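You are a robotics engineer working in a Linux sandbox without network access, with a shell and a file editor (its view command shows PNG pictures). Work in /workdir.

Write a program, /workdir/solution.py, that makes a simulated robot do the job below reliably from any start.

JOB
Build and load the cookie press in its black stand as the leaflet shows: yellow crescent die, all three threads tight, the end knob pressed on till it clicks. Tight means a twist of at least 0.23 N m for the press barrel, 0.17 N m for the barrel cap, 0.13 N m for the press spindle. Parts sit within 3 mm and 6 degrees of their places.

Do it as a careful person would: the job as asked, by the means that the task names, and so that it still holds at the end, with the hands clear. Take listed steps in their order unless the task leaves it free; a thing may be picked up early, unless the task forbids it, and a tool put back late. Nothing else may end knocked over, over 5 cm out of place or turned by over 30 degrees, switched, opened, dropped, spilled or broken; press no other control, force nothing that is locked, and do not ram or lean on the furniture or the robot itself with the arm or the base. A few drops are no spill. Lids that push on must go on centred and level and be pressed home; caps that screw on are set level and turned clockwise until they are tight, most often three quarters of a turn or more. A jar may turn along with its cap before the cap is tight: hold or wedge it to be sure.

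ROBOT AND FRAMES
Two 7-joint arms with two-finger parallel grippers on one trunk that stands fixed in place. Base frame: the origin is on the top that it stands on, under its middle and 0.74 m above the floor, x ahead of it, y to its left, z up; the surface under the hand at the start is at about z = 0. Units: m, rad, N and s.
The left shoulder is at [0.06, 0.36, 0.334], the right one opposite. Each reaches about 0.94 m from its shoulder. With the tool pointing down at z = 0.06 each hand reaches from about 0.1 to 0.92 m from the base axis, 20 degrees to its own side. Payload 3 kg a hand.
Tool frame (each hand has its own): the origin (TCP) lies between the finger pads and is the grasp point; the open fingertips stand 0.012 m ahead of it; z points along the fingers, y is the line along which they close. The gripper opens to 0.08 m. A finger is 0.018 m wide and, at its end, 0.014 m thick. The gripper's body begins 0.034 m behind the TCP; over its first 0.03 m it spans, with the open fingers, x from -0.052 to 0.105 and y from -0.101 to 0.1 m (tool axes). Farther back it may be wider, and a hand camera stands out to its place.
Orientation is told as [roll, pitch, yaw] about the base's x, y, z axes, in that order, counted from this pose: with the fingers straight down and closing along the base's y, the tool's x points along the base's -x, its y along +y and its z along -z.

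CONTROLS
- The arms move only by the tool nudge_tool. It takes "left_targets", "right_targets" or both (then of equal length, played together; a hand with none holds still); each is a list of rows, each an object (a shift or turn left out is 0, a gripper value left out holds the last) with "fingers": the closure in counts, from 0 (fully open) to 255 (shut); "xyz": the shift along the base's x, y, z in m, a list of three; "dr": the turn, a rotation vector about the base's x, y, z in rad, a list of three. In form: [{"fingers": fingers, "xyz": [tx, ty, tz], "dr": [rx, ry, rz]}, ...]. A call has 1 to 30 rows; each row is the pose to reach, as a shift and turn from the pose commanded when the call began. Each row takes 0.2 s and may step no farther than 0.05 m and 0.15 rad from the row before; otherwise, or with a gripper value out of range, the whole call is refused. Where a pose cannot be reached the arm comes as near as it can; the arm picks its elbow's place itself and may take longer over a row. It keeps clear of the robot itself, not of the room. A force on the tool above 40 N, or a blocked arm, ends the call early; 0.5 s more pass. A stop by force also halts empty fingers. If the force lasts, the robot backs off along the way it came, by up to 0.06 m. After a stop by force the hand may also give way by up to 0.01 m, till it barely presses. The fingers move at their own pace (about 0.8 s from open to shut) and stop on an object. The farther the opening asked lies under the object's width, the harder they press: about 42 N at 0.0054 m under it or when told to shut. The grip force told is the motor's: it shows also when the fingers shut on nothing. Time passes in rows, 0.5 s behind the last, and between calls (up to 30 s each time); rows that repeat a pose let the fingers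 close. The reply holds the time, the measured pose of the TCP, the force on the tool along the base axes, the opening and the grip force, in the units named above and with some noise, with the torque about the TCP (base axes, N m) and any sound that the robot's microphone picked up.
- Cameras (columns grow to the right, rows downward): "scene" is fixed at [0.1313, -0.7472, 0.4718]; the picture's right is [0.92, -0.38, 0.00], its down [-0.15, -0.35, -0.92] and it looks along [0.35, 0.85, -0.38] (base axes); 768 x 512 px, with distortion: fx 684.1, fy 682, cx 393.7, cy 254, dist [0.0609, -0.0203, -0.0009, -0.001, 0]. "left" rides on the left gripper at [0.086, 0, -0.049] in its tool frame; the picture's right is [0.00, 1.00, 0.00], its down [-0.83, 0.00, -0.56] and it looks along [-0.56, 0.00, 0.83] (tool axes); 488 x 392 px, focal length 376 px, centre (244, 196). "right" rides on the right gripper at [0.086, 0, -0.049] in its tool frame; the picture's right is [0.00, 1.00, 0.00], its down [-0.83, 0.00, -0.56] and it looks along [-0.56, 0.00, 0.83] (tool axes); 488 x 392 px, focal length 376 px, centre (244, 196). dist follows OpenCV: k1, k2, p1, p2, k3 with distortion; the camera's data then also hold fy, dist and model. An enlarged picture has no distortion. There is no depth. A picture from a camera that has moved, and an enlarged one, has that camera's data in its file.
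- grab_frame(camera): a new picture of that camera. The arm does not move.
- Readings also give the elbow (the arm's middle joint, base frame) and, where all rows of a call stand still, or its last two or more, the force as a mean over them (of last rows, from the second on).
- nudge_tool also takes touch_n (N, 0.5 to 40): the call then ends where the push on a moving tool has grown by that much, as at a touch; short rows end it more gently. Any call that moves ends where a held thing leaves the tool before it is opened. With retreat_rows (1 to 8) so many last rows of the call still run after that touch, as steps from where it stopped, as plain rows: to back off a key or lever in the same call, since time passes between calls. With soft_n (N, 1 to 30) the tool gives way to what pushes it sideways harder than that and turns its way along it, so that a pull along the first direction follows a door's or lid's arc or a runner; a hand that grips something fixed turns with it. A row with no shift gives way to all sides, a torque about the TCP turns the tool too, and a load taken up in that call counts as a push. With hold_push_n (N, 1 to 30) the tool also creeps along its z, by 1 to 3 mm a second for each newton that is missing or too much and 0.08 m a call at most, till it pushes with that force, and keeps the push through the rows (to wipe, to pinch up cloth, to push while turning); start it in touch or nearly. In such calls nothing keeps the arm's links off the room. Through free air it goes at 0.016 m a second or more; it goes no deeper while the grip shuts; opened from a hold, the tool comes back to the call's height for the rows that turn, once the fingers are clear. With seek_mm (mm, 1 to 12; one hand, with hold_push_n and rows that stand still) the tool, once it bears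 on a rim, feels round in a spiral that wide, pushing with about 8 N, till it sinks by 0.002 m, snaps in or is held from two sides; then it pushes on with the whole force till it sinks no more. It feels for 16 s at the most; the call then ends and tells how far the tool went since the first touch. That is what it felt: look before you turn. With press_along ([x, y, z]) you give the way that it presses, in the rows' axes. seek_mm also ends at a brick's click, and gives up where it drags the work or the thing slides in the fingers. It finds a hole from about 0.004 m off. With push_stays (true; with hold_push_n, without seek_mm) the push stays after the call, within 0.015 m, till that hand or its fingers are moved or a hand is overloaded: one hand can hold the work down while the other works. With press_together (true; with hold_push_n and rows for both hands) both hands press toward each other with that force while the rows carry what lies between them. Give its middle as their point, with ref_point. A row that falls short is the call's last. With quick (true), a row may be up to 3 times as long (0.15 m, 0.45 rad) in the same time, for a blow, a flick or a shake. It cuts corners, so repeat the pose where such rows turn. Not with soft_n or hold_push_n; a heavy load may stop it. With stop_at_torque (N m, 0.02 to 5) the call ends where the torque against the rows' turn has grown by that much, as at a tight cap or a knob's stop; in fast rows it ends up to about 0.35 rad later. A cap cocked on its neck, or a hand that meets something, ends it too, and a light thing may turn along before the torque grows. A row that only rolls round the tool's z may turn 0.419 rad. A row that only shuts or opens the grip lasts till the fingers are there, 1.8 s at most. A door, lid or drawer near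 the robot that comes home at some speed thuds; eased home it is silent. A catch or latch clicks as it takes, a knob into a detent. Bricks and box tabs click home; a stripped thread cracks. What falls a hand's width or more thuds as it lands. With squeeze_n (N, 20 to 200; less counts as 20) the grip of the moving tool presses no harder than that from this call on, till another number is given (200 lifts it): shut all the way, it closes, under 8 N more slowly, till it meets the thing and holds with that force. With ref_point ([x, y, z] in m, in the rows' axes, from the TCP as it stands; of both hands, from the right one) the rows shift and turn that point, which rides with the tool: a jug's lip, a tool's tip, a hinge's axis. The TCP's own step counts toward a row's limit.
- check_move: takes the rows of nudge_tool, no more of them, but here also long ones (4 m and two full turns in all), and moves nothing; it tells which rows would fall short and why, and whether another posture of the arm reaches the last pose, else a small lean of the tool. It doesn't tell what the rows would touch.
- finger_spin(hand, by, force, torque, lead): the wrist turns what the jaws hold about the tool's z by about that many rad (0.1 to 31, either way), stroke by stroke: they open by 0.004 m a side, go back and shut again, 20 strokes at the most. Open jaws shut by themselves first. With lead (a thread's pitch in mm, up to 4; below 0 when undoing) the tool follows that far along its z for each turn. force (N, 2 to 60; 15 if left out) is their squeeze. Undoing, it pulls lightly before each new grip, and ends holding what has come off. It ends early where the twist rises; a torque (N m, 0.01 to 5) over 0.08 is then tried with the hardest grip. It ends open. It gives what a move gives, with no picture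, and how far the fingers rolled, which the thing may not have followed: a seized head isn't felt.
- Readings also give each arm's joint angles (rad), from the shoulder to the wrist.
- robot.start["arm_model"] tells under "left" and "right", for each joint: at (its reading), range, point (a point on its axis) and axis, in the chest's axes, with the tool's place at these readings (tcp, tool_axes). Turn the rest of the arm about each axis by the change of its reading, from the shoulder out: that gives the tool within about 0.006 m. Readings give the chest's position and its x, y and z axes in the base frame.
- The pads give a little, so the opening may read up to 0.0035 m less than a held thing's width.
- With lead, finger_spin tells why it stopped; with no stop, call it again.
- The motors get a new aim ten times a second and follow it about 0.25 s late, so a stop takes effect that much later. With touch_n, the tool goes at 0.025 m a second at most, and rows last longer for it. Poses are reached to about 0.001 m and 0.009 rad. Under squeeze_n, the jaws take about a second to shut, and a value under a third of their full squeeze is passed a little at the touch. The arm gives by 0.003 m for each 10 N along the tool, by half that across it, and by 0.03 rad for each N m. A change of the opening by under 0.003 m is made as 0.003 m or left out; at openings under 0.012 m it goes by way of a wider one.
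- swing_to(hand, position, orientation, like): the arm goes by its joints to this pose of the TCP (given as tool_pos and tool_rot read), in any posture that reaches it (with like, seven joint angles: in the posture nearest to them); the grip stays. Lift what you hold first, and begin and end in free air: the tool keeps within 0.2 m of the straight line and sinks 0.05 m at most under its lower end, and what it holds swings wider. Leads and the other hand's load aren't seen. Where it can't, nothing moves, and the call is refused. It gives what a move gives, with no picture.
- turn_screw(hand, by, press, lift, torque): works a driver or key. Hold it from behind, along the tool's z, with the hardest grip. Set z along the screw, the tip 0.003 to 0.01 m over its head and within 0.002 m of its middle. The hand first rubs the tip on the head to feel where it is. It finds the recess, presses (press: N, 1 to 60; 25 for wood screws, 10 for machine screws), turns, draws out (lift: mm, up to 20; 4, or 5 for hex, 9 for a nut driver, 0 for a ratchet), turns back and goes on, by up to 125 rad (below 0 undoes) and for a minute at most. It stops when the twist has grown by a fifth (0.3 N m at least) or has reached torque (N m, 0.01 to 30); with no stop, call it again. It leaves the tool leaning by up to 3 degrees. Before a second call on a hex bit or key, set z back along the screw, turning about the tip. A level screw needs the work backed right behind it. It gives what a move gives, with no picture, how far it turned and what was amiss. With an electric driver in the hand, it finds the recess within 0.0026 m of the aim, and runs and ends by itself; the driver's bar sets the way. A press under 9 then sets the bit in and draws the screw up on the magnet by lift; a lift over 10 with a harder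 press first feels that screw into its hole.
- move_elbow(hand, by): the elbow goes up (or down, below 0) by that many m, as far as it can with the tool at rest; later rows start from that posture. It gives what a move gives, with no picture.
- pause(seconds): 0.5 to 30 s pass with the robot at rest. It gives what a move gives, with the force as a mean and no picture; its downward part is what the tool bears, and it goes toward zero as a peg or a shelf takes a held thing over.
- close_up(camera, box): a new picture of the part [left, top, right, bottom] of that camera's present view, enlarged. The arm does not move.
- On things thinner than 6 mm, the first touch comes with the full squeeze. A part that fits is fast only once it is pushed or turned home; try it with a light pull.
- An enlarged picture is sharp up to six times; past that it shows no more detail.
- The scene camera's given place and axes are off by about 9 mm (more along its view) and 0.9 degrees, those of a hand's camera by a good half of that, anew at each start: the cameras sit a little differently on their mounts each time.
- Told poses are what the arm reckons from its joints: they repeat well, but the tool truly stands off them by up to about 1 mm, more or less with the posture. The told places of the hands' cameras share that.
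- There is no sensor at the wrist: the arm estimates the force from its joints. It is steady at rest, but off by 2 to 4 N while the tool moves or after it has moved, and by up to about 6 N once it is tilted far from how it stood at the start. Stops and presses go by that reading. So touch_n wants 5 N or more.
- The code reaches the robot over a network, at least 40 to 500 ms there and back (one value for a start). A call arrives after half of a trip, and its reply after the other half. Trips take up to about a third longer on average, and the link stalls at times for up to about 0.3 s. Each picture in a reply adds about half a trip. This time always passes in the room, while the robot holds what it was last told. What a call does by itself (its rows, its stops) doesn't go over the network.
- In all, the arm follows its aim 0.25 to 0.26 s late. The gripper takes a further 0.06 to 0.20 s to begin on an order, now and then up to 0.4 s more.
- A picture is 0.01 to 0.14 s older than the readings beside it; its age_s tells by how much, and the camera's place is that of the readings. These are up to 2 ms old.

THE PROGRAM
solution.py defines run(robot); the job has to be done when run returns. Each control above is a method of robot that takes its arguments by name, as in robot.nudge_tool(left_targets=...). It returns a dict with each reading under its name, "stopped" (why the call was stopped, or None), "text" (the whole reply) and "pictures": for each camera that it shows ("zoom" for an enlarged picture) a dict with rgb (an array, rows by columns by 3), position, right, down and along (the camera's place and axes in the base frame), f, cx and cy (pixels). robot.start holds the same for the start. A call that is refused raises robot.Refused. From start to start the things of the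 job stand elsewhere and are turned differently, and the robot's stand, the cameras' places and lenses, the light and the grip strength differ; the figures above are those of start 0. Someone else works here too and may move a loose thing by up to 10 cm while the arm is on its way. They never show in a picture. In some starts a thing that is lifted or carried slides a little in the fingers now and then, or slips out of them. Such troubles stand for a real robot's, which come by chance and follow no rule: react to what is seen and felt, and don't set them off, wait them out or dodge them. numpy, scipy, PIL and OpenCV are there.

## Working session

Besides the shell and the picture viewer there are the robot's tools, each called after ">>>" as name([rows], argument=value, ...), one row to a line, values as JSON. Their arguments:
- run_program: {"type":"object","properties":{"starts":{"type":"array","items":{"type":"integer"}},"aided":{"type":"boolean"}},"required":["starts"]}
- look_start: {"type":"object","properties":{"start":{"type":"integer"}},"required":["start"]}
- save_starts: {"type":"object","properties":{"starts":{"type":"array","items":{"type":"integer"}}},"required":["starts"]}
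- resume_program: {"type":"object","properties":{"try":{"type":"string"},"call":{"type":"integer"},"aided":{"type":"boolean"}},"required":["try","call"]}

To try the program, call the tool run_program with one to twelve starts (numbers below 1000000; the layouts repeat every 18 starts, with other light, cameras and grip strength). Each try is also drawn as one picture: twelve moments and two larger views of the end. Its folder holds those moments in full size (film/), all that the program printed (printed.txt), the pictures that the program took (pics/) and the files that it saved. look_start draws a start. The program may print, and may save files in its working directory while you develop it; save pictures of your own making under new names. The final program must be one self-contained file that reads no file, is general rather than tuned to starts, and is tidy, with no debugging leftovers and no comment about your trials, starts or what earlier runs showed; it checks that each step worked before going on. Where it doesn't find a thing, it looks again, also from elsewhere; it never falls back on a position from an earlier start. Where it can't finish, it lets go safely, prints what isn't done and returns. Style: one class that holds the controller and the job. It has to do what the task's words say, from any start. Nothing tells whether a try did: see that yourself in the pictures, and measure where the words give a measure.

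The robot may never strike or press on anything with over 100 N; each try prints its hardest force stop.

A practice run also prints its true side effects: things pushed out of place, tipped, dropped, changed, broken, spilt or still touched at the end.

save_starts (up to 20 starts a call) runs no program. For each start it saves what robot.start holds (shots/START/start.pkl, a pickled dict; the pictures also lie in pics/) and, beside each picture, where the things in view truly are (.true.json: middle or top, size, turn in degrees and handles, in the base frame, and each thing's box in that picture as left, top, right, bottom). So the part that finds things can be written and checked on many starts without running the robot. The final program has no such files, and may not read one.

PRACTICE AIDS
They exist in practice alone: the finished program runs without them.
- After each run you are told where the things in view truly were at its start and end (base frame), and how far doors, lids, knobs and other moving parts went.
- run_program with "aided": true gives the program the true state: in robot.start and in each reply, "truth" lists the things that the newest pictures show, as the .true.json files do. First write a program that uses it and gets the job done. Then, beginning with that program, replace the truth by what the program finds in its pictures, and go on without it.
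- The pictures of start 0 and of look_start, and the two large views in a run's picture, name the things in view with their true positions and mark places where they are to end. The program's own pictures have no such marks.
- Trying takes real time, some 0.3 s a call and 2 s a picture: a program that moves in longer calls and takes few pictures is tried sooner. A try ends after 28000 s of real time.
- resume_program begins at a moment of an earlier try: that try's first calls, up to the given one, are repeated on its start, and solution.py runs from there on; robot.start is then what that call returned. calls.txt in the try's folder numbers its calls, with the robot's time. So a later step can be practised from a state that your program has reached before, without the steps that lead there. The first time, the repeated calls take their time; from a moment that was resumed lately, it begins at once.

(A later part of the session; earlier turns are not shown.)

>>> run_program(starts=[192,193,194,195,196,197,205,207,209,211,223,225])

```text
start 192: the program ran to its end; ended at 1422 s after 485 calls; force stops 0; side effects: none; picture: runs/052_start192/film.png
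truly, at the start (base frame, m): nose ring middle [0.316, 0.129, 0.018], turned 178.0 degrees; crescent die middle [0.21, 0.247, 0.018], turned -94.0 degrees; dough log middle [0.274, 0.359, 0.034], turned 73.0 degrees; press piston middle [0.209, -0.161, 0.028], turned -72.0 degrees; cross handle middle [0.229, -0.263, 0.015], turned -92.0 degrees; press barrel middle [0.34, 0.347, 0.033], turned 95.0 degrees; barrel cap middle [0.295, -0.068, 0.023], turned 95.0 degrees; press spindle middle [0.321, -0.276, 0.063], turned -89.0 degrees; end knob middle [0.362, -0.286, 0.017], turned -112.0 degrees; cookie press leaflet middle [0.528, 0.149, 0.133], turned -83.0 degrees; thumb nut middle [0.41, 0.42, 0.008], turned -90.0 degrees; spindle board middle [0.279, -0.192, 0.019], turned -89.0 degrees; upper bearing block middle [0.343, 0.455, 0.019], turned -90.0 degrees; dough chute middle [0.42, 0.53, 0.017], turned -90.0 degrees; die board middle [0.255, 0.245, 0.008], turned -94.0 degrees
truly, at the end (base frame, m): nose ring middle [0.28, 0.03, 0.016], turned -150.0 degrees; crescent die middle [0.28, 0.03, 0.011], turned -95.0 degrees; dough log middle [0.281, 0.03, 0.039], turned 138.0 degrees; press piston middle [0.281, 0.029, 0.085], turned -81.0 degrees; cross handle middle [0.281, 0.029, 0.198], turned -32.0 degrees; press barrel middle [0.28, 0.03, 0.06], turned -35.0 degrees; barrel cap middle [0.28, 0.03, 0.112], turned 70.0 degrees; press spindle middle [0.28, 0.03, 0.16], turned -151.0 degrees; end knob middle [0.28, 0.03, 0.214], turned -113.0 degrees; dough roller leaflet middle [0.584, 0.72, 0.133], turned -90.0 degrees; handwheel roller middle [0.216, 0.97, 0.036], turned -90.0 degrees; bridge bar middle [0.417, 0.72, 0.006], turned -90.0 degrees
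The press is built and loaded.

start 193: the program ran to its end; ended at 1786 s after 610 calls; force stops 0; side effects: none; picture: runs/052_start193/film.png
truly, at the start (base frame, m): nose ring middle [0.387, 0.268, 0.015], turned -154.0 degrees; crescent die middle [0.233, 0.342, 0.018], turned -84.0 degrees; dough log middle [0.415, 0.361, 0.017], turned 94.0 degrees; press piston middle [0.247, -0.028, 0.028], turned -19.0 degrees; cross handle middle [0.31, -0.107, 0.015], turned -7.0 degrees; press barrel middle [0.296, 0.463, 0.033], turned -166.0 degrees; barrel cap middle [0.352, 0.064, 0.022], turned -61.0 degrees; press spindle middle [0.36, -0.16, 0.063], turned -90.0 degrees; end knob middle [0.369, -0.215, 0.009], turned 92.0 degrees; cookie press leaflet middle [0.589, 0.16, 0.133], turned -81.0 degrees; thumb nut middle [0.46, 0.52, 0.008], turned -90.0 degrees; spindle board middle [0.32, -0.075, 0.019], turned -90.0 degrees; die board middle [0.278, 0.347, 0.008], turned -84.0 degrees; upper bearing block middle [0.393, 0.555, 0.019], turned -90.0 degrees; flower die middle [0.242, 0.258, 0.018], turned -84.0 degrees; middle bearing block middle [0.325, 0.555, 0.021], turned -90.0 degrees
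truly, at the end (base frame, m): nose ring middle [0.33, 0.13, 0.016], turned -89.0 degrees; crescent die middle [0.33, 0.131, 0.011], turned -2.0 degrees; dough log middle [0.329, 0.128, 0.039], turned 147.0 degrees; press piston middle [0.33, 0.129, 0.085], turned 11.0 degrees; cross handle middle [0.331, 0.13, 0.198], turned 91.0 degrees; press barrel middle [0.33, 0.13, 0.061], turned -74.0 degrees; barrel cap middle [0.33, 0.13, 0.112], turned -59.0 degrees; press spindle middle [0.33, 0.13, 0.16], turned -151.0 degrees; end knob middle [0.33, 0.13, 0.214], turned 159.0 degrees; bridge bar middle [0.467, 0.82, 0.006], turned -90.0 degrees
The press is built and loaded.

start 194: the program ran to its end; ended at 1383 s after 482 calls; force stops 0; side effects: none; picture: runs/052_start194/film.png
truly, at the start (base frame, m): nose ring middle [0.322, 0.207, 0.018], turned -86.0 degrees; crescent die middle [0.214, 0.326, 0.018], turned -89.0 degrees; dough log middle [0.315, 0.341, 0.034], turned -166.0 degrees; press piston middle [0.366, -0.105, 0.025], turned 170.0 degrees; cross handle middle [0.251, -0.134, 0.015], turned 87.0 degrees; press barrel middle [0.344, 0.47, 0.025], turned 63.0 degrees; barrel cap middle [0.367, 0.038, 0.02], turned -77.0 degrees; press spindle middle [0.31, -0.16, 0.063], turned -90.0 degrees; end knob middle [0.283, -0.211, 0.012], turned 169.0 degrees; cookie press leaflet middle [0.562, 0.148, 0.133], turned -91.0 degrees; thumb nut middle [0.41, 0.52, 0.008], turned -90.0 degrees; upper bearing block middle [0.343, 0.555, 0.019], turned -90.0 degrees; dough chute middle [0.42, 0.63, 0.017], turned -90.0 degrees; die board middle [0.259, 0.327, 0.008], turned -89.0 degrees; upper bearing block middle [0.343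, 0.625, 0.019], turned -90.0 degrees; middle bearing block middle [0.275, 0.555, 0.021], turned -90.0 degrees
truly, at the end (base frame, m): nose ring middle [0.28, 0.13, 0.016], turned -88.0 degrees; crescent die middle [0.281, 0.13, 0.011], turned -49.0 degrees; dough log middle [0.28, 0.131, 0.039], turned 174.0 degrees; press piston middle [0.28, 0.13, 0.085], turned -173.0 degrees; cross handle middle [0.28, 0.13, 0.198], turned 165.0 degrees; press barrel middle [0.28, 0.13, 0.06], turned 96.0 degrees; barrel cap middle [0.28, 0.13, 0.112], turned -64.0 degrees; press spindle middle [0.28, 0.13, 0.16], turned -135.0 degrees; end knob middle [0.28, 0.13, 0.214], turned -157.0 degrees; dough roller leaflet middle [0.584, 0.82, 0.133], turned -90.0 degrees; bridge bar middle [0.417, 0.82, 0.006], turned -90.0 degrees
The press is built and loaded.

start 195: the program ran to its end; ended at 1364 s after 504 calls; force stops 0; side effects: none; picture: runs/052_start195/film.png
truly, at the start (base frame, m): nose ring middle [0.36, 0.172, 0.016], turned -33.0 degrees; crescent die middle [0.225, 0.285, 0.018], turned -90.0 degrees; dough log middle [0.31, 0.285, 0.034], turned -90.0 degrees; press piston middle [0.172, -0.093, 0.024], turned -130.0 degrees; cross handle middle [0.231, -0.261, 0.015], turned 112.0 degrees; press barrel middle [0.32, 0.423, 0.031], turned 120.0 degrees; barrel cap middle [0.338, -0.014, 0.022], turned 2.0 degrees; press spindle middle [0.314, -0.217, 0.063], turned -89.0 degrees; end knob middle [0.298, -0.169, 0.017], turned -74.0 degrees; cookie press leaflet middle [0.518, 0.184, 0.133], turned -89.0 degrees; thumb nut middle [0.41, 0.47, 0.008], turned -90.0 degrees; dough chute middle [0.42, 0.58, 0.017], turned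 -90.0 degrees; upper bearing block middle [0.343, 0.505, 0.019], turned -90.0 degrees; upper bearing block middle [0.343, 0.575, 0.019], turned -90.0 degrees; die board middle [0.27, 0.285, 0.008], turned -90.0 degrees; middle bearing block middle [0.275, 0.505, 0.021], turned -90.0 degrees
truly, at the end (base frame, m): nose ring middle [0.28, 0.08, 0.016], turned 89.0 degrees; crescent die middle [0.28, 0.08, 0.011], turned -89.0 degrees; dough log middle [0.28, 0.081, 0.039], turned -106.0 degrees; press piston middle [0.279, 0.08, 0.085], turned -159.0 degrees; cross handle middle [0.28, 0.079, 0.198], turned -30.0 degrees; press barrel middle [0.28, 0.08, 0.06], turned -31.0 degrees; barrel cap middle [0.28, 0.08, 0.112], turned -27.0 degrees; press spindle middle [0.28, 0.08, 0.16], turned -150.0 degrees; end knob middle [0.28, 0.08, 0.214], turned -13.0 degrees; dough roller leaflet middle [0.584, 0.77, 0.133], turned -90.0 degrees; bridge bar middle [0.417, 0.77, 0.006], turned -90.0 degrees; dough chute middle [0.42, 0.96, 0.017], turned -90.0 degrees
The press is built and loaded.

start 196: the program ran to its end; ended at 1693 s after 613 calls; force stops 0; side effects: none; picture: runs/052_start196/film.png
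truly, at the start (base frame, m): nose ring middle [0.379, 0.186, 0.017], turned -147.0 degrees; crescent die middle [0.237, 0.277, 0.018], turned -85.0 degrees; dough log middle [0.342, 0.298, 0.034], turned 1.0 degrees; press piston middle [0.22, -0.034, 0.024], turned -82.0 degrees; cross handle middle [0.29, -0.181, 0.015], turned -1.0 degrees; press barrel middle [0.354, 0.462, 0.025], turned 72.0 degrees; barrel cap middle [0.418, -0.023, 0.02], turned 162.0 degrees; press spindle middle [0.36, -0.21, 0.063], turned -90.0 degrees; end knob middle [0.291, -0.281, 0.009], turned -32.0 degrees; cookie press leaflet middle [0.605, 0.122, 0.133], turned -97.0 degrees; die board middle [0.281, 0.282, 0.008], turned -85.0 degrees; flower die middle [0.245, 0.193, 0.018], turned -85.0 degrees; thumb nut middle [0.46, 0.47, 0.008], turned -90.0 degrees; star die middle [0.229, 0.362, 0.018], turned -85.0 degrees; upper bearing block middle [0.393, 0.505, 0.019], turned -90.0 degrees
truly, at the end (base frame, m): nose ring middle [0.33, 0.081, 0.016], turned -150.0 degrees; crescent die middle [0.329, 0.08, 0.011], turned -21.0 degrees; dough log middle [0.328, 0.081, 0.039], turned -39.0 degrees; press piston middle [0.33, 0.08, 0.085], turned -60.0 degrees; cross handle middle [0.33, 0.08, 0.198], turned -3.0 degrees; press barrel middle [0.33, 0.081, 0.06], turned -136.0 degrees; barrel cap middle [0.33, 0.081, 0.111], turned 135.0 degrees; press spindle middle [0.33, 0.081, 0.16], turned -123.0 degrees; end knob middle [0.33, 0.081, 0.215], turned -40.0 degrees
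Trying again: the ring is no longer where it was
The press is built and loaded.

start 197: the program ran to its end; ended at 1178 s after 419 calls; force stops 0; side effects: none; picture: runs/052_start197/film.png
truly, at the start (base frame, m): nose ring middle [0.398, 0.099, 0.015], turned 144.0 degrees; crescent die middle [0.275, 0.235, 0.018], turned -90.0 degrees; dough log middle [0.376, 0.182, 0.034], turned 140.0 degrees; press piston middle [0.244, -0.192, 0.028], turned -151.0 degrees; cross handle middle [0.305, -0.276, 0.015], turned -11.0 degrees; press barrel middle [0.36, 0.361, 0.031], turned -152.0 degrees; barrel cap middle [0.38, -0.182, 0.023], turned 113.0 degrees; press spindle middle [0.377, -0.255, 0.063], turned -76.0 degrees; end knob middle [0.296, -0.179, 0.017], turned 0.0 degrees; cookie press leaflet middle [0.597, 0.112, 0.133], turned -96.0 degrees; spindle board middle [0.318, -0.182, 0.019], turned -76.0 degrees; flower die middle [0.275, 0.15, 0.018], turned -90.0 degrees; die board middle [0.32, 0.235, 0.008], turned -90.0 degrees; thumb nut middle [0.46, 0.42, 0.008], turned -90.0 degrees
truly, at the end (base frame, m): nose ring middle [0.33, 0.03, 0.016], turned 151.0 degrees; crescent die middle [0.33, 0.03, 0.011], turned -86.0 degrees; dough log middle [0.331, 0.031, 0.039], turned 133.0 degrees; cross handle middle [0.33, 0.029, 0.198], turned 49.0 degrees; press barrel middle [0.33, 0.03, 0.06], turned -85.0 degrees; barrel cap middle [0.33, 0.03, 0.112], turned 122.0 degrees; press spindle middle [0.33, 0.03, 0.16], turned -131.0 degrees; end knob middle [0.33, 0.03, 0.214], turned 60.0 degrees
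The press is built and loaded.

start 205: the program ran to its end; ended at 1500 s after 614 calls; force stops 1, the hardest at 51 N; side effects: none; picture: runs/052_start205/film.png
truly, at the start (base frame, m): nose ring middle [0.373, 0.123, 0.018], turned -27.0 degrees; crescent die middle [0.268, 0.217, 0.018], turned -98.0 degrees; dough log middle [0.443, 0.201, 0.017], turned 82.0 degrees; press piston middle [0.303, -0.085, 0.024], turned 95.0 degrees; cross handle middle [0.244, -0.268, 0.015], turned 64.0 degrees; press barrel middle [0.365, 0.289, 0.056], turned -98.0 degrees; barrel cap middle [0.401, -0.15, 0.023], turned 58.0 degrees; press spindle middle [0.36, -0.31, 0.063], turned -90.0 degrees; end knob middle [0.219, -0.167, 0.009], turned -179.0 degrees; cookie press leaflet middle [0.598, 0.065, 0.133], turned -84.0 degrees; thumb nut middle [0.46, 0.37, 0.008], turned -90.0 degrees; spindle board middle [0.32, -0.225, 0.019], turned -90.0 degrees; die board middle [0.313, 0.211, 0.008], turned -98.0 degrees; upper bearing block middle [0.393, 0.405, 0.019], turned -90.0 degrees; star die middle [0.281, 0.301, 0.018], turned -98.0 degrees; flower die middle [0.256, 0.133, 0.018], turned -98.0 degrees
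truly, at the end (base frame, m): nose ring middle [0.33, -0.021, 0.016], turned 30.0 degrees; crescent die middle [0.329, -0.02, 0.011], turned -143.0 degrees; dough log middle [0.333, -0.021, 0.039], turned -83.0 degrees; press piston middle [0.33, -0.02, 0.085], turned 159.0 degrees; cross handle middle [0.33, -0.02, 0.198], turned 85.0 degrees; press barrel middle [0.33, -0.021, 0.06], turned 179.0 degrees; barrel cap middle [0.33, -0.021, 0.111], turned 51.0 degrees; press spindle middle [0.33, -0.021, 0.16], turned -155.0 degrees; end knob middle [0.33, -0.021, 0.214], turned -119.0 degrees
Trying again: the right arm was stopped on its way: stopped (right hand): the force on the tool passed its limit at 51 N (the readings are from after the stop); the commanded pose is now the measured one
The press is built and loaded.

start 207: the program ran to its end; ended at 1577 s after 587 calls; force stops 0; side effects: none; picture: runs/052_start207/film.png
truly, at the start (base frame, m): nose ring middle [0.318, 0.217, 0.018], turned 77.0 degrees; crescent die middle [0.201, 0.321, 0.018], turned -93.0 degrees; dough log middle [0.263, 0.306, 0.034], turned -111.0 degrees; press piston middle [0.22, -0.261, 0.028], turned -126.0 degrees; cross handle middle [0.222, -0.084, 0.015], turned -37.0 degrees; press barrel middle [0.275, 0.38, 0.033], turned 98.0 degrees; barrel cap middle [0.344, -0.052, 0.023], turned 55.0 degrees; press spindle middle [0.284, -0.252, 0.063], turned -111.0 degrees; end knob middle [0.268, -0.189, 0.017], turned -49.0 degrees; thumb nut middle [0.41, 0.47, 0.008], turned -90.0 degrees; cookie press leaflet middle [0.529, 0.043, 0.133], turned -86.0 degrees; upper bearing block middle [0.343, 0.505, 0.019], turned -90.0 degrees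; dough chute middle [0.42, 0.58, 0.017], turned -90.0 degrees; upper bearing block middle [0.343, 0.575, 0.019], turned -90.0 degrees; middle bearing block middle [0.275, 0.505, 0.021], turned -90.0 degrees; die board middle [0.246, 0.319, 0.008], turned -93.0 degrees
truly, at the end (base frame, m): nose ring middle [0.28, 0.08, 0.016], turned 91.0 degrees; dough log middle [0.28, 0.082, 0.039], turned -141.0 degrees; cross handle middle [0.28, 0.08, 0.198], turned -49.0 degrees; press barrel middle [0.28, 0.08, 0.06], turned -102.0 degrees; barrel cap middle [0.28, 0.08, 0.112], turned 46.0 degrees; press spindle middle [0.28, 0.08, 0.16], turned 131.0 degrees; end knob middle [0.28, 0.08, 0.214], turned -14.0 degrees; dough roller leaflet middle [0.584, 0.77, 0.133], turned -90.0 degrees; bridge bar middle [0.417, 0.77, 0.006], turned -90.0 degrees
Trying again: the knob is no longer where it was
The press is built and loaded.

start 209: the program ran to its end; ended at 1527 s after 557 calls; force stops 0; side effects: none; picture: runs/052_start209/film.png
truly, at the start (base frame, m): nose ring middle [0.295, 0.121, 0.015], turned 173.0 degrees; crescent die middle [0.208, 0.255, 0.018], turned -86.0 degrees; dough log middle [0.393, 0.219, 0.017], turned 95.0 degrees; press piston middle [0.238, -0.052, 0.028], turned -177.0 degrees; cross handle middle [0.23, -0.219, 0.015], turned -54.0 degrees; press barrel middle [0.387, 0.387, 0.025], turned 23.0 degrees; barrel cap middle [0.35, -0.111, 0.023], turned 115.0 degrees; press spindle middle [0.31, -0.26, 0.063], turned -90.0 degrees; cookie press leaflet middle [0.56, 0.023, 0.133], turned -95.0 degrees; thumb nut middle [0.41, 0.42, 0.008], turned -90.0 degrees; spindle board middle [0.27, -0.175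, 0.019], turned -90.0 degrees; die board middle [0.253, 0.258, 0.008], turned -86.0 degrees
truly, at the end (base frame, m): nose ring middle [0.28, 0.03, 0.016], turned 150.0 degrees; crescent die middle [0.281, 0.03, 0.011], turned -88.0 degrees; dough log middle [0.279, 0.028, 0.039], turned 30.0 degrees; press piston middle [0.28, 0.03, 0.085], turned -167.0 degrees; cross handle middle [0.28, 0.03, 0.198], turned -31.0 degrees; press barrel middle [0.28, 0.03, 0.06], turned 176.0 degrees; barrel cap middle [0.28, 0.03, 0.112], turned 131.0 degrees; press spindle middle [0.28, 0.03, 0.16], turned -149.0 degrees; end knob middle [0.28, 0.03, 0.214], turned -176.0 degrees; dough roller leaflet middle [0.584, 0.72, 0.133], turned -90.0 degrees
The press is built and loaded.

start 211: the program ran to its end; ended at 1561 s after 597 calls; force stops 0; side effects: none; picture: runs/052_start211/film.png
truly, at the start (base frame, m): nose ring middle [0.387, 0.268, 0.015], turned -154.0 degrees; crescent die middle [0.233, 0.342, 0.018], turned -84.0 degrees; dough log middle [0.415, 0.361, 0.017], turned 94.0 degrees; press piston middle [0.247, -0.028, 0.028], turned -19.0 degrees; cross handle middle [0.31, -0.107, 0.015], turned -7.0 degrees; press barrel middle [0.296, 0.463, 0.033], turned -166.0 degrees; barrel cap middle [0.352, 0.064, 0.022], turned -61.0 degrees; press spindle middle [0.36, -0.16, 0.063], turned -90.0 degrees; end knob middle [0.369, -0.215, 0.009], turned 92.0 degrees; cookie press leaflet middle [0.589, 0.16, 0.133], turned -81.0 degrees; die board middle [0.278, 0.347, 0.008], turned -84.0 degrees; flower die middle [0.242, 0.258, 0.018], turned -84.0 degrees; star die middle [0.224, 0.427, 0.018], turned -84.0 degrees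; middle bearing block middle [0.325, 0.555, 0.021], turned -90.0 degrees; spindle board middle [0.32, -0.075, 0.019], turned -90.0 degrees; lower bearing block middle [0.257, 0.555, 0.009], turned -90.0 degrees
truly, at the end (base frame, m): nose ring middle [0.33, 0.13, 0.016], turned -89.0 degrees; crescent die middle [0.33, 0.13, 0.011], turned -12.0 degrees; dough log middle [0.33, 0.131, 0.039], turned -83.0 degrees; press piston middle [0.329, 0.13, 0.085], turned -9.0 degrees; cross handle middle [0.33, 0.129, 0.198], turned 86.0 degrees; press barrel middle [0.33, 0.13, 0.06], turned 80.0 degrees; barrel cap middle [0.33, 0.13, 0.112], turned -45.0 degrees; press spindle middle [0.33, 0.13, 0.16], turned -154.0 degrees; end knob middle [0.33, 0.13, 0.214], turned 152.0 degrees
The press is built and loaded.

start 223: the program ran to its end; ended at 1337 s after 526 calls; force stops 1, the hardest at 40 N; side effects: none; picture: runs/052_start223/film.png
truly, at the start (base frame, m): nose ring middle [0.373, 0.123, 0.018], turned -27.0 degrees; crescent die middle [0.268, 0.217, 0.018], turned -98.0 degrees; dough log middle [0.443, 0.201, 0.017], turned 82.0 degrees; press piston middle [0.303, -0.085, 0.024], turned 95.0 degrees; cross handle middle [0.244, -0.268, 0.015], turned 64.0 degrees; press barrel middle [0.365, 0.289, 0.056], turned -98.0 degrees; barrel cap middle [0.401, -0.15, 0.023], turned 58.0 degrees; press spindle middle [0.36, -0.31, 0.063], turned -90.0 degrees; end knob middle [0.219, -0.167, 0.009], turned -179.0 degrees; cookie press leaflet middle [0.598, 0.065, 0.133], turned -84.0 degrees; spindle board middle [0.32, -0.225, 0.019], turned -90.0 degrees; thumb nut middle [0.46, 0.37, 0.008], turned -90.0 degrees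; die board middle [0.313, 0.211, 0.008], turned -98.0 degrees; upper bearing block middle [0.393, 0.405, 0.019], turned -90.0 degrees; flower die middle [0.256, 0.133, 0.018], turned -98.0 degrees; star die middle [0.281, 0.301, 0.018], turned -98.0 degrees
truly, at the end (base frame, m): nose ring middle [0.33, -0.02, 0.016], turned 29.0 degrees; crescent die middle [0.33, -0.019, 0.011], turned -97.0 degrees; dough log middle [0.331, -0.019, 0.039], turned -2.0 degrees; press piston middle [0.33, -0.02, 0.085], turned 130.0 degrees; cross handle middle [0.33, -0.02, 0.198], turned 118.0 degrees; press barrel middle [0.33, -0.02, 0.06], turned -125.0 degrees; barrel cap middle [0.33, -0.02, 0.112], turned 46.0 degrees; press spindle middle [0.33, -0.02, 0.16], turned 178.0 degrees; end knob middle [0.33, -0.02, 0.214], turned -118.0 degrees
The press is built and loaded.

start 225: the program ran to its end; ended at 1423 s after 560 calls; force stops 0; side effects: none; picture: runs/052_start225/film.png
truly, at the start (base frame, m): nose ring middle [0.318, 0.217, 0.018], turned 77.0 degrees; crescent die middle [0.201, 0.321, 0.018], turned -93.0 degrees; dough log middle [0.263, 0.306, 0.034], turned -111.0 degrees; press piston middle [0.22, -0.261, 0.028], turned -126.0 degrees; cross handle middle [0.222, -0.084, 0.015], turned -37.0 degrees; press barrel middle [0.275, 0.38, 0.033], turned 98.0 degrees; barrel cap middle [0.344, -0.052, 0.023], turned 55.0 degrees; press spindle middle [0.284, -0.252, 0.063], turned -111.0 degrees; end knob middle [0.268, -0.189, 0.017], turned -49.0 degrees; cookie press leaflet middle [0.529, 0.043, 0.133], turned -86.0 degrees; thumb nut middle [0.41, 0.47, 0.008], turned -90.0 degrees; upper bearing block middle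 [0.343, 0.505, 0.019], turned -90.0 degrees; dough chute middle [0.42, 0.58, 0.017], turned -90.0 degrees
truly, at the end (base frame, m): nose ring middle [0.28, 0.08, 0.016], turned -151.0 degrees; crescent die middle [0.281, 0.08, 0.011], turned -34.0 degrees; dough log middle [0.28, 0.078, 0.039], turned -165.0 degrees; cross handle middle [0.281, 0.08, 0.198], turned -45.0 degrees; press barrel middle [0.28, 0.08, 0.06], turned -74.0 degrees; barrel cap middle [0.28, 0.08, 0.112], turned 40.0 degrees; press spindle middle [0.28, 0.08, 0.16], turned 135.0 degrees; end knob middle [0.28, 0.08, 0.214], turned 11.0 degrees; dough roller leaflet middle [0.584, 0.77, 0.133], turned -90.0 degrees; bridge bar middle [0.417, 0.77, 0.006], turned -90.0 degrees; dough chute middle [0.42, 0.96, 0.017], turned -90.0 degrees
The press is built and loaded.
```

```bash
cd /workdir && for r in 205 223; do echo == $r; ls runs/052_start$r; grep -n -i "stop" runs/052_start$r/calls.txt | grep -i -v "touch\|torque" | cut -c1-300 | head; head -3 runs/052_start$r/calls.txt | cut -c1-300; done; cat dev/verify.py; cat dev/src/05_const*
```

```text
== 205
calls.txt
film
film.png
pics
printed.txt
solution.py
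1 1.0 s nudge_tool
2 1.9 s nudge_tool
3 3.2 s swing_to
== 223
calls.txt
film
film.png
pics
printed.txt
solution.py
1 1.4 s nudge_tool
2 3.0 s nudge_tool
3 4.3 s swing_to
import sys,glob,json,numpy as np
from PIL import Image,ImageDraw
def shots(run):
    d='/workdir/runs/'+run; files=iter(sorted(f for f in glob.glob(d+'/pics/*.png') if '/000_' not in f)); out=[]
    for l in open(d+'/calls.txt'):
        w=l.split()
        if 'close_up' in w or 'grab_frame' in w: out.append(next(files))
        elif 'finger_spin' in w: out.append('spin')
    return out
def aimed(f,p):
    j=json.load(open(f[:-3]+'json')); j=j.get('camera',j) if isinstance(j.get('camera'),dict) else j
    r=np.array([j['right'],j['down'],j['along']])@(np.array(p)-j['position']); w,h=Image.open(f).size
    return np.hypot(j['f']*r[0]/r[2]+j['cx']-w/2,j['f']*r[1]/r[2]+j['cy']-h/2)/j['f']*r[2]
if __name__=='__main__':
    ims=[]
    for a in sys.argv[1:]:
        run,x,y,what=a.split(','); S=shots(run); x,y=float(x),float(y)
        groups=[i for i,s in enumerate(S) if s=='spin' and S[i-1]!='spin']
        if what=='die': f=[f for f in S[:groups[0]-1] if 'zoom' in f and aimed(f,(x,y,.011))<.015][-1]
        if what=='piston': f=[f for f in S[groups[0]:groups[1]-1] if 'zoom' in f and aimed(f,(x,y,.085))<.015][-1]
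        if what=='cap': f=[f for f in S[groups[1]:] if f!='spin'][0]
        if what=='end': f=S[-1]
        im=Image.open(f).convert('RGB').resize((400,320)); ImageDraw.Draw(im).text((4,4),run+' '+what+' '+f.split('/')[-1],fill=(0,255,255)); ims.append(im)
    W=Image.new('RGB',(1600,320*((len(ims)+3)//4)))
    for k,i in enumerate(ims): W.paste(i,(400*(k%4),320*(k//4)))
    W.save('/workdir/m.png')

# A part's frame lies in the middle of its underside, with z up as it sits in the press.
# solid, holes: its prisms, each (bottom, top, half width, sides); 0 sides mean round, a box has two half widths.
# tilts: the ways in which it may rest. grips: where on its axis to take it, and its width there; best first.
# slant: how far off its axis the fingers may point when it goes into the press.
# entry, rest, seat: its height as it meets the press, when it has gone in, and when it is home.
# A part without a rest goes in farther than the fingers can follow, and is let go over the rim.
# sunk: lower down in the press, none of it shows clearly.
# twist: the torque to which it is tightened.
# share: how much of its edges has to be found in close views, if that is more or less than usual.
PARTS = {
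    'ring': dict(solid=[(.0007, .0198, .0277, 6)], holes=[(.0007, .0033, .0168, 0), (.0033, .0198, .0243, 0)],
                 colour='red', tilts=(0, .35, 1.57, 2.8, 3.14), grips=[(.014, .0555), (.01, .0555)],
                 slant=.3, entry=.012, rest=.006, seat=.006),
    'die': dict(solid=[(0, .004, .022, 0)], holes=[], reversible=True,
                colour='yellow', tilts=(0, .35), grips=[(.0025, .044)],
                slant=.3, entry=.026, seat=.009),
    'barrel': dict(solid=[(0, .094, .023, 0), (.017, .0267, .0262, 0)], holes=[(0, .094, .0215, 0)], clear=True,
                   colour='glass', tilts=(0, .33, 1.63, 2.81, 3.14),
                   grips=[(.073, .046), (.06, .046), (.047, .046), (.086, .046), (.022, .0524), (.006, .046)],
                   slant=0, entry=.026, rest=.0195, seat=.013, sunk=.028, twist=.55, share=.28),
    'dough': dict(solid=[(.001, .051, .017, 0)], holes=[], reversible=True, soft=True,
                  colour='yellow', tilts=(0, .3, 1.57), grips=[(.037, .0343), (.028, .0343)],
                  slant=.3, entry=.108, seat=.013, sunk=.058),
    'piston': dict(solid=[(.001, .011, .019, 0), (.011, .039, .0075, 0)], holes=[],
                   colour='pale', tilts=(0, .35, 1.95), grips=[(.032, .0145)],
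                   slant=.3, entry=.108, seat=.065, sunk=.058, share=.53),
    'cap': dict(solid=[(.0005, .0155, .028, 0), (.0155, .03, .011, 0)],
                holes=[(.0005, .012, .0235, 0), (.012, .03, .0063, 0)],
                colour='red', tilts=(0, .35, 1.57, 2.5, 3.14), grips=[(.011, .056), (.007, .056)],
                slant=0, entry=.107, rest=.103, seat=.096, twist=.42),
    'spindle': dict(solid=[(0, .073, .005, 0), (.073, .085, .0112, 0), (.085, .099, .006, 6), (.099, .108, .004, 0)],
                    holes=[], colour='steel', tilts=(0, 1.5), grips=[(.078, .0225)],
                    slant=1.6, entry=.126, rest=.114, seat=.105, twist=.3, share=.41),
    'handle': dict(solid=[(.0005, .014, (.0445, .006), 4), (.0005, .014, .0142, 0)],
                   holes=[(.0005, .014, .0063, 6)], reversible=True,
                   colour='black', tilts=(0, .45, 1.57), grips=[(.007, .028), (.0115, .028)],
                   slant=.3, entry=.215, rest=.191, seat=.191),
    'knob': dict(solid=[(0, .0131, .0099, 0), (.011, .0165, .0076, 0)], holes=[(0, .002, .0043, 0)], domed=True,
                 colour='red', tilts=(0, .5, 1.57, 3.14), grips=[(.009, .02), (.011, .02), (.005, .02)],
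                 slant=1.4, entry=.215, rest=.2065, seat=.2055, share=.55),
}
COLOURS = ['red', 'yellow', 'black', 'pale', 'steel', 'glass']
TRUNK = [(0, 1.2, .05, 0), (0, .1, (.07, .09), 4)]
ARM_BASE = [(0, .149, .097, 0), (0, .4, .068, 0)]
# The radii of the balls that cover an arm: shoulder, upper arm, forearm, wrist and hand.
ARM_RADII = np.array([.077, .077, .077, .075, .11, .1, .09, .08, .055, .062, .062, .065, .11])
STAND = [(0, .0075, (.042, .042), 4), (0, .012, .035, 0)]
HOLDER = [(0, .03, .013, 0)]  # the wooden one that the spindle stands in
BOARD = .008  # its thickness
LEAFLET = [(0, .31, (.09, .218), 4)]  # a leaning block that takes in a leaflet and its prop
LEAFLET_LEAN = .524
CELL, LEVEL = .002, .004  # the table's map: the width of its cells and the step between its levels
GRID_CORNER, GRID = np.array([-.06, -.7, 0]), (390, 800)
TOPS = np.r_[BOARD:.05:.004, .05:.2:.012]  # the heights that the map tells apart for clutter
SURVEY = {  # where the cameras go to see the table: x, y, z and their lean
    'right': [(.36, -.4, .58, 0), (.24, -.32, .52, 0), (.18, -.24, .5, .5),
              (.36, -.16, .58, 0), (.24, -.08, .52, 0), (.28, 0, .6, .45)],
    'left': [(.36, .56, .58, 0), (.28, .48, .6, .45), (.24, .4, .52, 0),
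             (.36, .32, .58, 0), (.18, .24, .5, .5), (.24, .16, .52, 0)],
}
PARKED = np.array([.1, -.3, -1, 2, -.3, 1.2, -.8])  # an arm's joints when it is out of the way
TOPPLING = 100  # the cost of a last resort: to put a part down so that it tips over
PLAY, TIGHT_PLAY = .014, .0075  # how much wider than a part the fingers open, as a rule and where room is short
```

```bash
cd /workdir && cat dev/src/70_job*; ls dev/exp
```

```text
    # The job

    def insert(self):
        """Lowers the held part into the press by touch. Tells whether the hand could get there."""
        hand, name, grip = self.held
        shape = PARTS[name]
        overs = [over for over, _ in self.seatings(name, grip, self.width)]
        choice = overs and self.reach(overs, hands=[hand])
        if not choice:
            return False
        self.settle(hand, rise(-.018) @ overs[choice[1]])
        self.check_grip()
        ends = [end for _, end in self.seatings(name, self.held[2], self.width)]
        if not ends:
            return False
        end = min(ends, key=lambda end: np.linalg.norm(turn_between(self.tool(hand), end)))
        height = (end @ self.held[2])[2, 3]
        self.settle(hand, rise(shape['entry'] + .006 - height) @ end)
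        if not self.glide(hand, rise(-.008 * ('rest' in shape)) @ end, step=.002, touch_n=6) and 'rest' in shape:
            raise RuntimeError(f'the {name} came to rest on nothing')
        if self.short_of(hand, end) > .002 and not shape.get('soft'):
            self.press(hand, 10, seek_mm=4)
        if self.short_of(hand, end) > .003 and name in ('ring', 'handle'):  # their hexagons have to match
            self.feel_in(hand, end, [spin(.13 * step) for step in (1, -1, 2, -2, 3, -3, 4)])
        if self.short_of(hand, end) > .003 and name == 'knob':  # the fingers centre it only one way
            across = np.cross(end[:3, 1], (0, 0, 1))
            self.feel_in(hand, end, [frame(.0016 * step * across) for step in (1, -1, 2, -2)])
        screws = 'twist' in shape and tilt_of(end @ DOWN) < .1
        if screws and .003 < self.short_of(hand, end) < .025:  # its thread may have caught, so it must not be lifted
            self.settle(hand, rise(self.short_of(hand, end)) @ end)
        elif not self.holding() or self.short_of(hand, end) > .003:
            raise RuntimeError(f'the {name} did not go in')
        self.where[name] = min(self.seats(name), key=lambda seat: np.linalg.norm(
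            turn_between(seat, self.tool(hand) @ self.held[2])))
        if name == 'knob':
            self.fastened = 'snap' in self.press(hand, 28)['text']
        elif screws:
            self.screw(hand, name)
        self.let_go(hand, self.width)
        return True

    def short_of(self, hand, goal):
        return self.tool(hand)[2, 3] - goal[2, 3]

    def press(self, hand, force, **options):
        """Pushes straight down."""
        return self.call('nudge_tool', **{hand + '_targets': [{}] * 10}, hold_push_n=force,
                         press_along=[0, 0, -1], **options)

    def feel_in(self, hand, end, changes):
        """Lifts the held part, moves it a little about the press's axis and lowers it again, until it drops in."""
        above, axis = rise(self.short_of(hand, end) + .002), frame(self.stand[:3, 3])
        for change in changes:
            moved = axis @ change @ np.linalg.inv(axis) @ end
            self.settle(hand, above @ moved)
            self.glide(hand, rise(-.004) @ moved, step=.002, touch_n=6)
            if self.short_of(hand, end) < .003:
                return

    def screw(self, hand, name):
        """Turns the part between the fingers until it is tight."""
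        self.held = None
        for _ in range(4):
            text = self.call('finger_spin', hand=hand, by=31, force=25, torque=PARTS[name]['twist'], lead=2)['text']
            self.fastened = 'rose to the torque' in text
            if 'hold nothing' in text:
                del self.where[name]
            if self.fastened or name not in self.where:
                return

    def fasten(self, name):
        """Comes down on a part that sits loose in the press, and screws or presses it home."""
        shape, pose, (site, width) = PARTS[name], self.where[name], PARTS[name]['grips'][0]
        top = placed(pose, corners_of(shape['solid']))[:, 2].max()
        height = pose[2, 3] + site + .007 if 'twist' in shape else top + .012
        goals = np.array([self.stand @ spin(yaw) @ rise(height) @ DOWN for yaw in np.arange(12) * np.pi / 6])
        choice = self.reach(rise(.06) @ goals)
        if not choice:
            raise RuntimeError('the press cannot be reached')
        hand, goal = choice[0], goals[choice[1]]
        if 'twist' in shape:
            self.open_to(hand, width + 2 * PLAY)
            self.settle(hand, rise(.04) @ goal)
            if not self.glide(hand, goal, step=.004, touch_n=7):
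                self.screw(hand, name)
            self.let_go(hand, width)
        else:
            self.open_to(hand, 0)
            self.settle(hand, rise(.006) @ goal)
            self.glide(hand, rise(-.004) @ goal, step=.002, touch_n=6)
            self.press(hand, 30 if name == 'knob' else 8)
            self.fastened = True
            self.withdraw(hand)

    def recover(self):
        """After a mishap: takes the hands out from among the things, and puts down what is still held."""
        if self.held and not self.holding():
            self.held = None
        for hand in SIDE:
            if self.hand_gap(self.tool(hand), self.balls(hand)) < .03:
                self.withdraw(hand)
        if self.held:
            self.put_down()

    def clear_away(self):
        """Sets down whatever is still held, and takes both arms aside."""
        with contextlib.suppress(RuntimeError, self.robot.Refused):
            self.recover()
        if self.held:  # there is no way to a free spot, so it goes down where it is
            hand, name, grip = self.held
            self.glide(hand, rise(-underside_of(name, self.tool(hand) @ grip)) @ self.tool(hand), touch_n=6)
            self.let_go(hand, self.width)
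        for hand in SIDE:
            with contextlib.suppress(RuntimeError):
                self.park(hand)

    def carry(self, name, to_press):
        """Takes a part to the press, or else to a free spot. One that is hemmed in is pushed out first."""
        loose = not self.on_press(name) and (name != 'spindle' or tilt_of(self.where[name]) > .5)
        top = placed(self.where[name], corners_of(PARTS[name]['solid']))[:, 2].max()
        inside = self.on_press(name) and 'rest' not in PARTS[name] and top < PARTS[name]['entry']
        grasp = not (inside or loose and self.misses > 1) and self.approach(name)
        if grasp:
            *grasp, direct = grasp
            self.pick(name, *grasp)
            if not (to_press and direct and self.insert()):
                self.put_down()
        elif name in ('die', 'piston') and self.on_press(name):  # it has stuck on its way down
            self.fasten(name)
        elif not loose:
            raise RuntimeError(f'the {name} cannot be taken')
        elif self.rolls(name):
            self.roll(name)
        elif self.fresh_map:
            self.shove(name)
        else:  # what hems it in may have been moved since the table was mapped
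            del self.where[name]

    def advance(self, name):
        """Takes the next step with a part whose pose is known. Tells whether it is home instead."""
        shape, pose = PARTS[name], self.where[name]
        needs_fastening = 'twist' in shape or name == 'knob'
        aside = np.hypot(*(middle_of(name, pose) - self.stand[:3, 3])[:2])
        above = pose[2, 3] - shape['seat']
        play, lean = (.003, .12) if 'rest' in shape else (.005, .2)
        if aside < play and abs(above) < .003 and tilt_of(pose) < lean and (self.fastened or not needs_fastening):
            return True
        in_line = aside < .008 and tilt_of(pose) < .15
        if needs_fastening and in_line and -.003 < above < shape['rest'] - shape['seat'] + .003:
            self.fasten(name)
            return False
        self.fastened = False
        other = self.in_the_way(name)
        if other is None:
            self.carry(name, to_press=True)
        elif self.find(other):
            self.carry(other, to_press=False)
        return False

    def mount_part(self, name):
        """Looks at a part and takes the next step with it, over and over, until it is home."""
        for step in range(20):
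            try:
                self.recover()
                if not self.find(name):
                    raise LookupError(f'the {name} was not found')
                if name == 'knob' and step and not self.on_press(name):  # the loose handle may have come off meanwhile
                    self.done.remove('handle')
                    self.mount_part('handle')
                if name in self.where and self.advance(name):
                    self.done.append(name)
                    return
            except (RuntimeError, self.robot.Refused) as trouble:
                print(f'Trying again: {trouble}')
        raise LookupError(f'the {name} could not be fitted')

    def run(self):
        try:
            self.set_up()
            for name in PARTS:
                self.fastened, self.fresh_map, self.tried, self.refused, self.misses = False, False, [], [], 0
                self.mount_part(name)
            print('The press is built and loaded.')
        except Exception as trouble:  # whatever went wrong, the hands still have to let go and be cleared away
            print(f'Not done: {", ".join(name for name in PARTS if name not in self.done)} ({trouble})')
        self.clear_away()


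def run(robot):
    CookiePress(robot).run()
cases.py
collect.py
drags.py
drops.py
faults.py
log.py
peek.py
pinch_head.py
pinch_series.py
pinch_test.py
probe.py
resume.py
spin_probe.py
survey1.py
trace.py
upto_die.py
```

```bash
cd /workdir && python dev/verify.py 052_start197,.33,.03,piston 052_start207,.28,.08,die 052_start207,.28,.08,piston 052_start225,.28,.08,piston; cat dev/exp/resume.py dev/exp/peek.py; cat dev/build.sh
```

```text
def _set_up(s):
    import glob
    best=None
    for f in glob.glob('/workdir/runs/%s/cases.pkl'%RESUME[0]):
        f=open(f,'rb')
        while True:
            try: c=pickle.load(f)
            except EOFError: break
            if c['call']<=RESUME[1]: best=c
    s.__dict__.update(best['state']); s.held=None
    s.wall=max(f[0,3] for f in s.leaflets)+.19
    s.where.pop([n for n in PARTS if n not in s.done][0],None)
    s.clutter=np.full((*GRID,len(TOPS)),.4,np.float32); s.background=np.zeros((5,34,*GRID),np.int8)
CookiePress.set_up=_set_up
_mp=CookiePress.mount_part
CookiePress.mount_part=lambda s,n: None if n in s.done else _mp(s,n)
def run(robot):
    for _ in range(3):
        r=robot.pause(seconds=.5); print([(r[h+'_opening'],r[h+'_grip_force']) for h in('left','right')])
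    raise SystemExit('probe only')
cd /workdir; cat dev/src/*.py $@ > solution.py; python3 -c "import ast;ast.parse(open('solution.py').read())"
```

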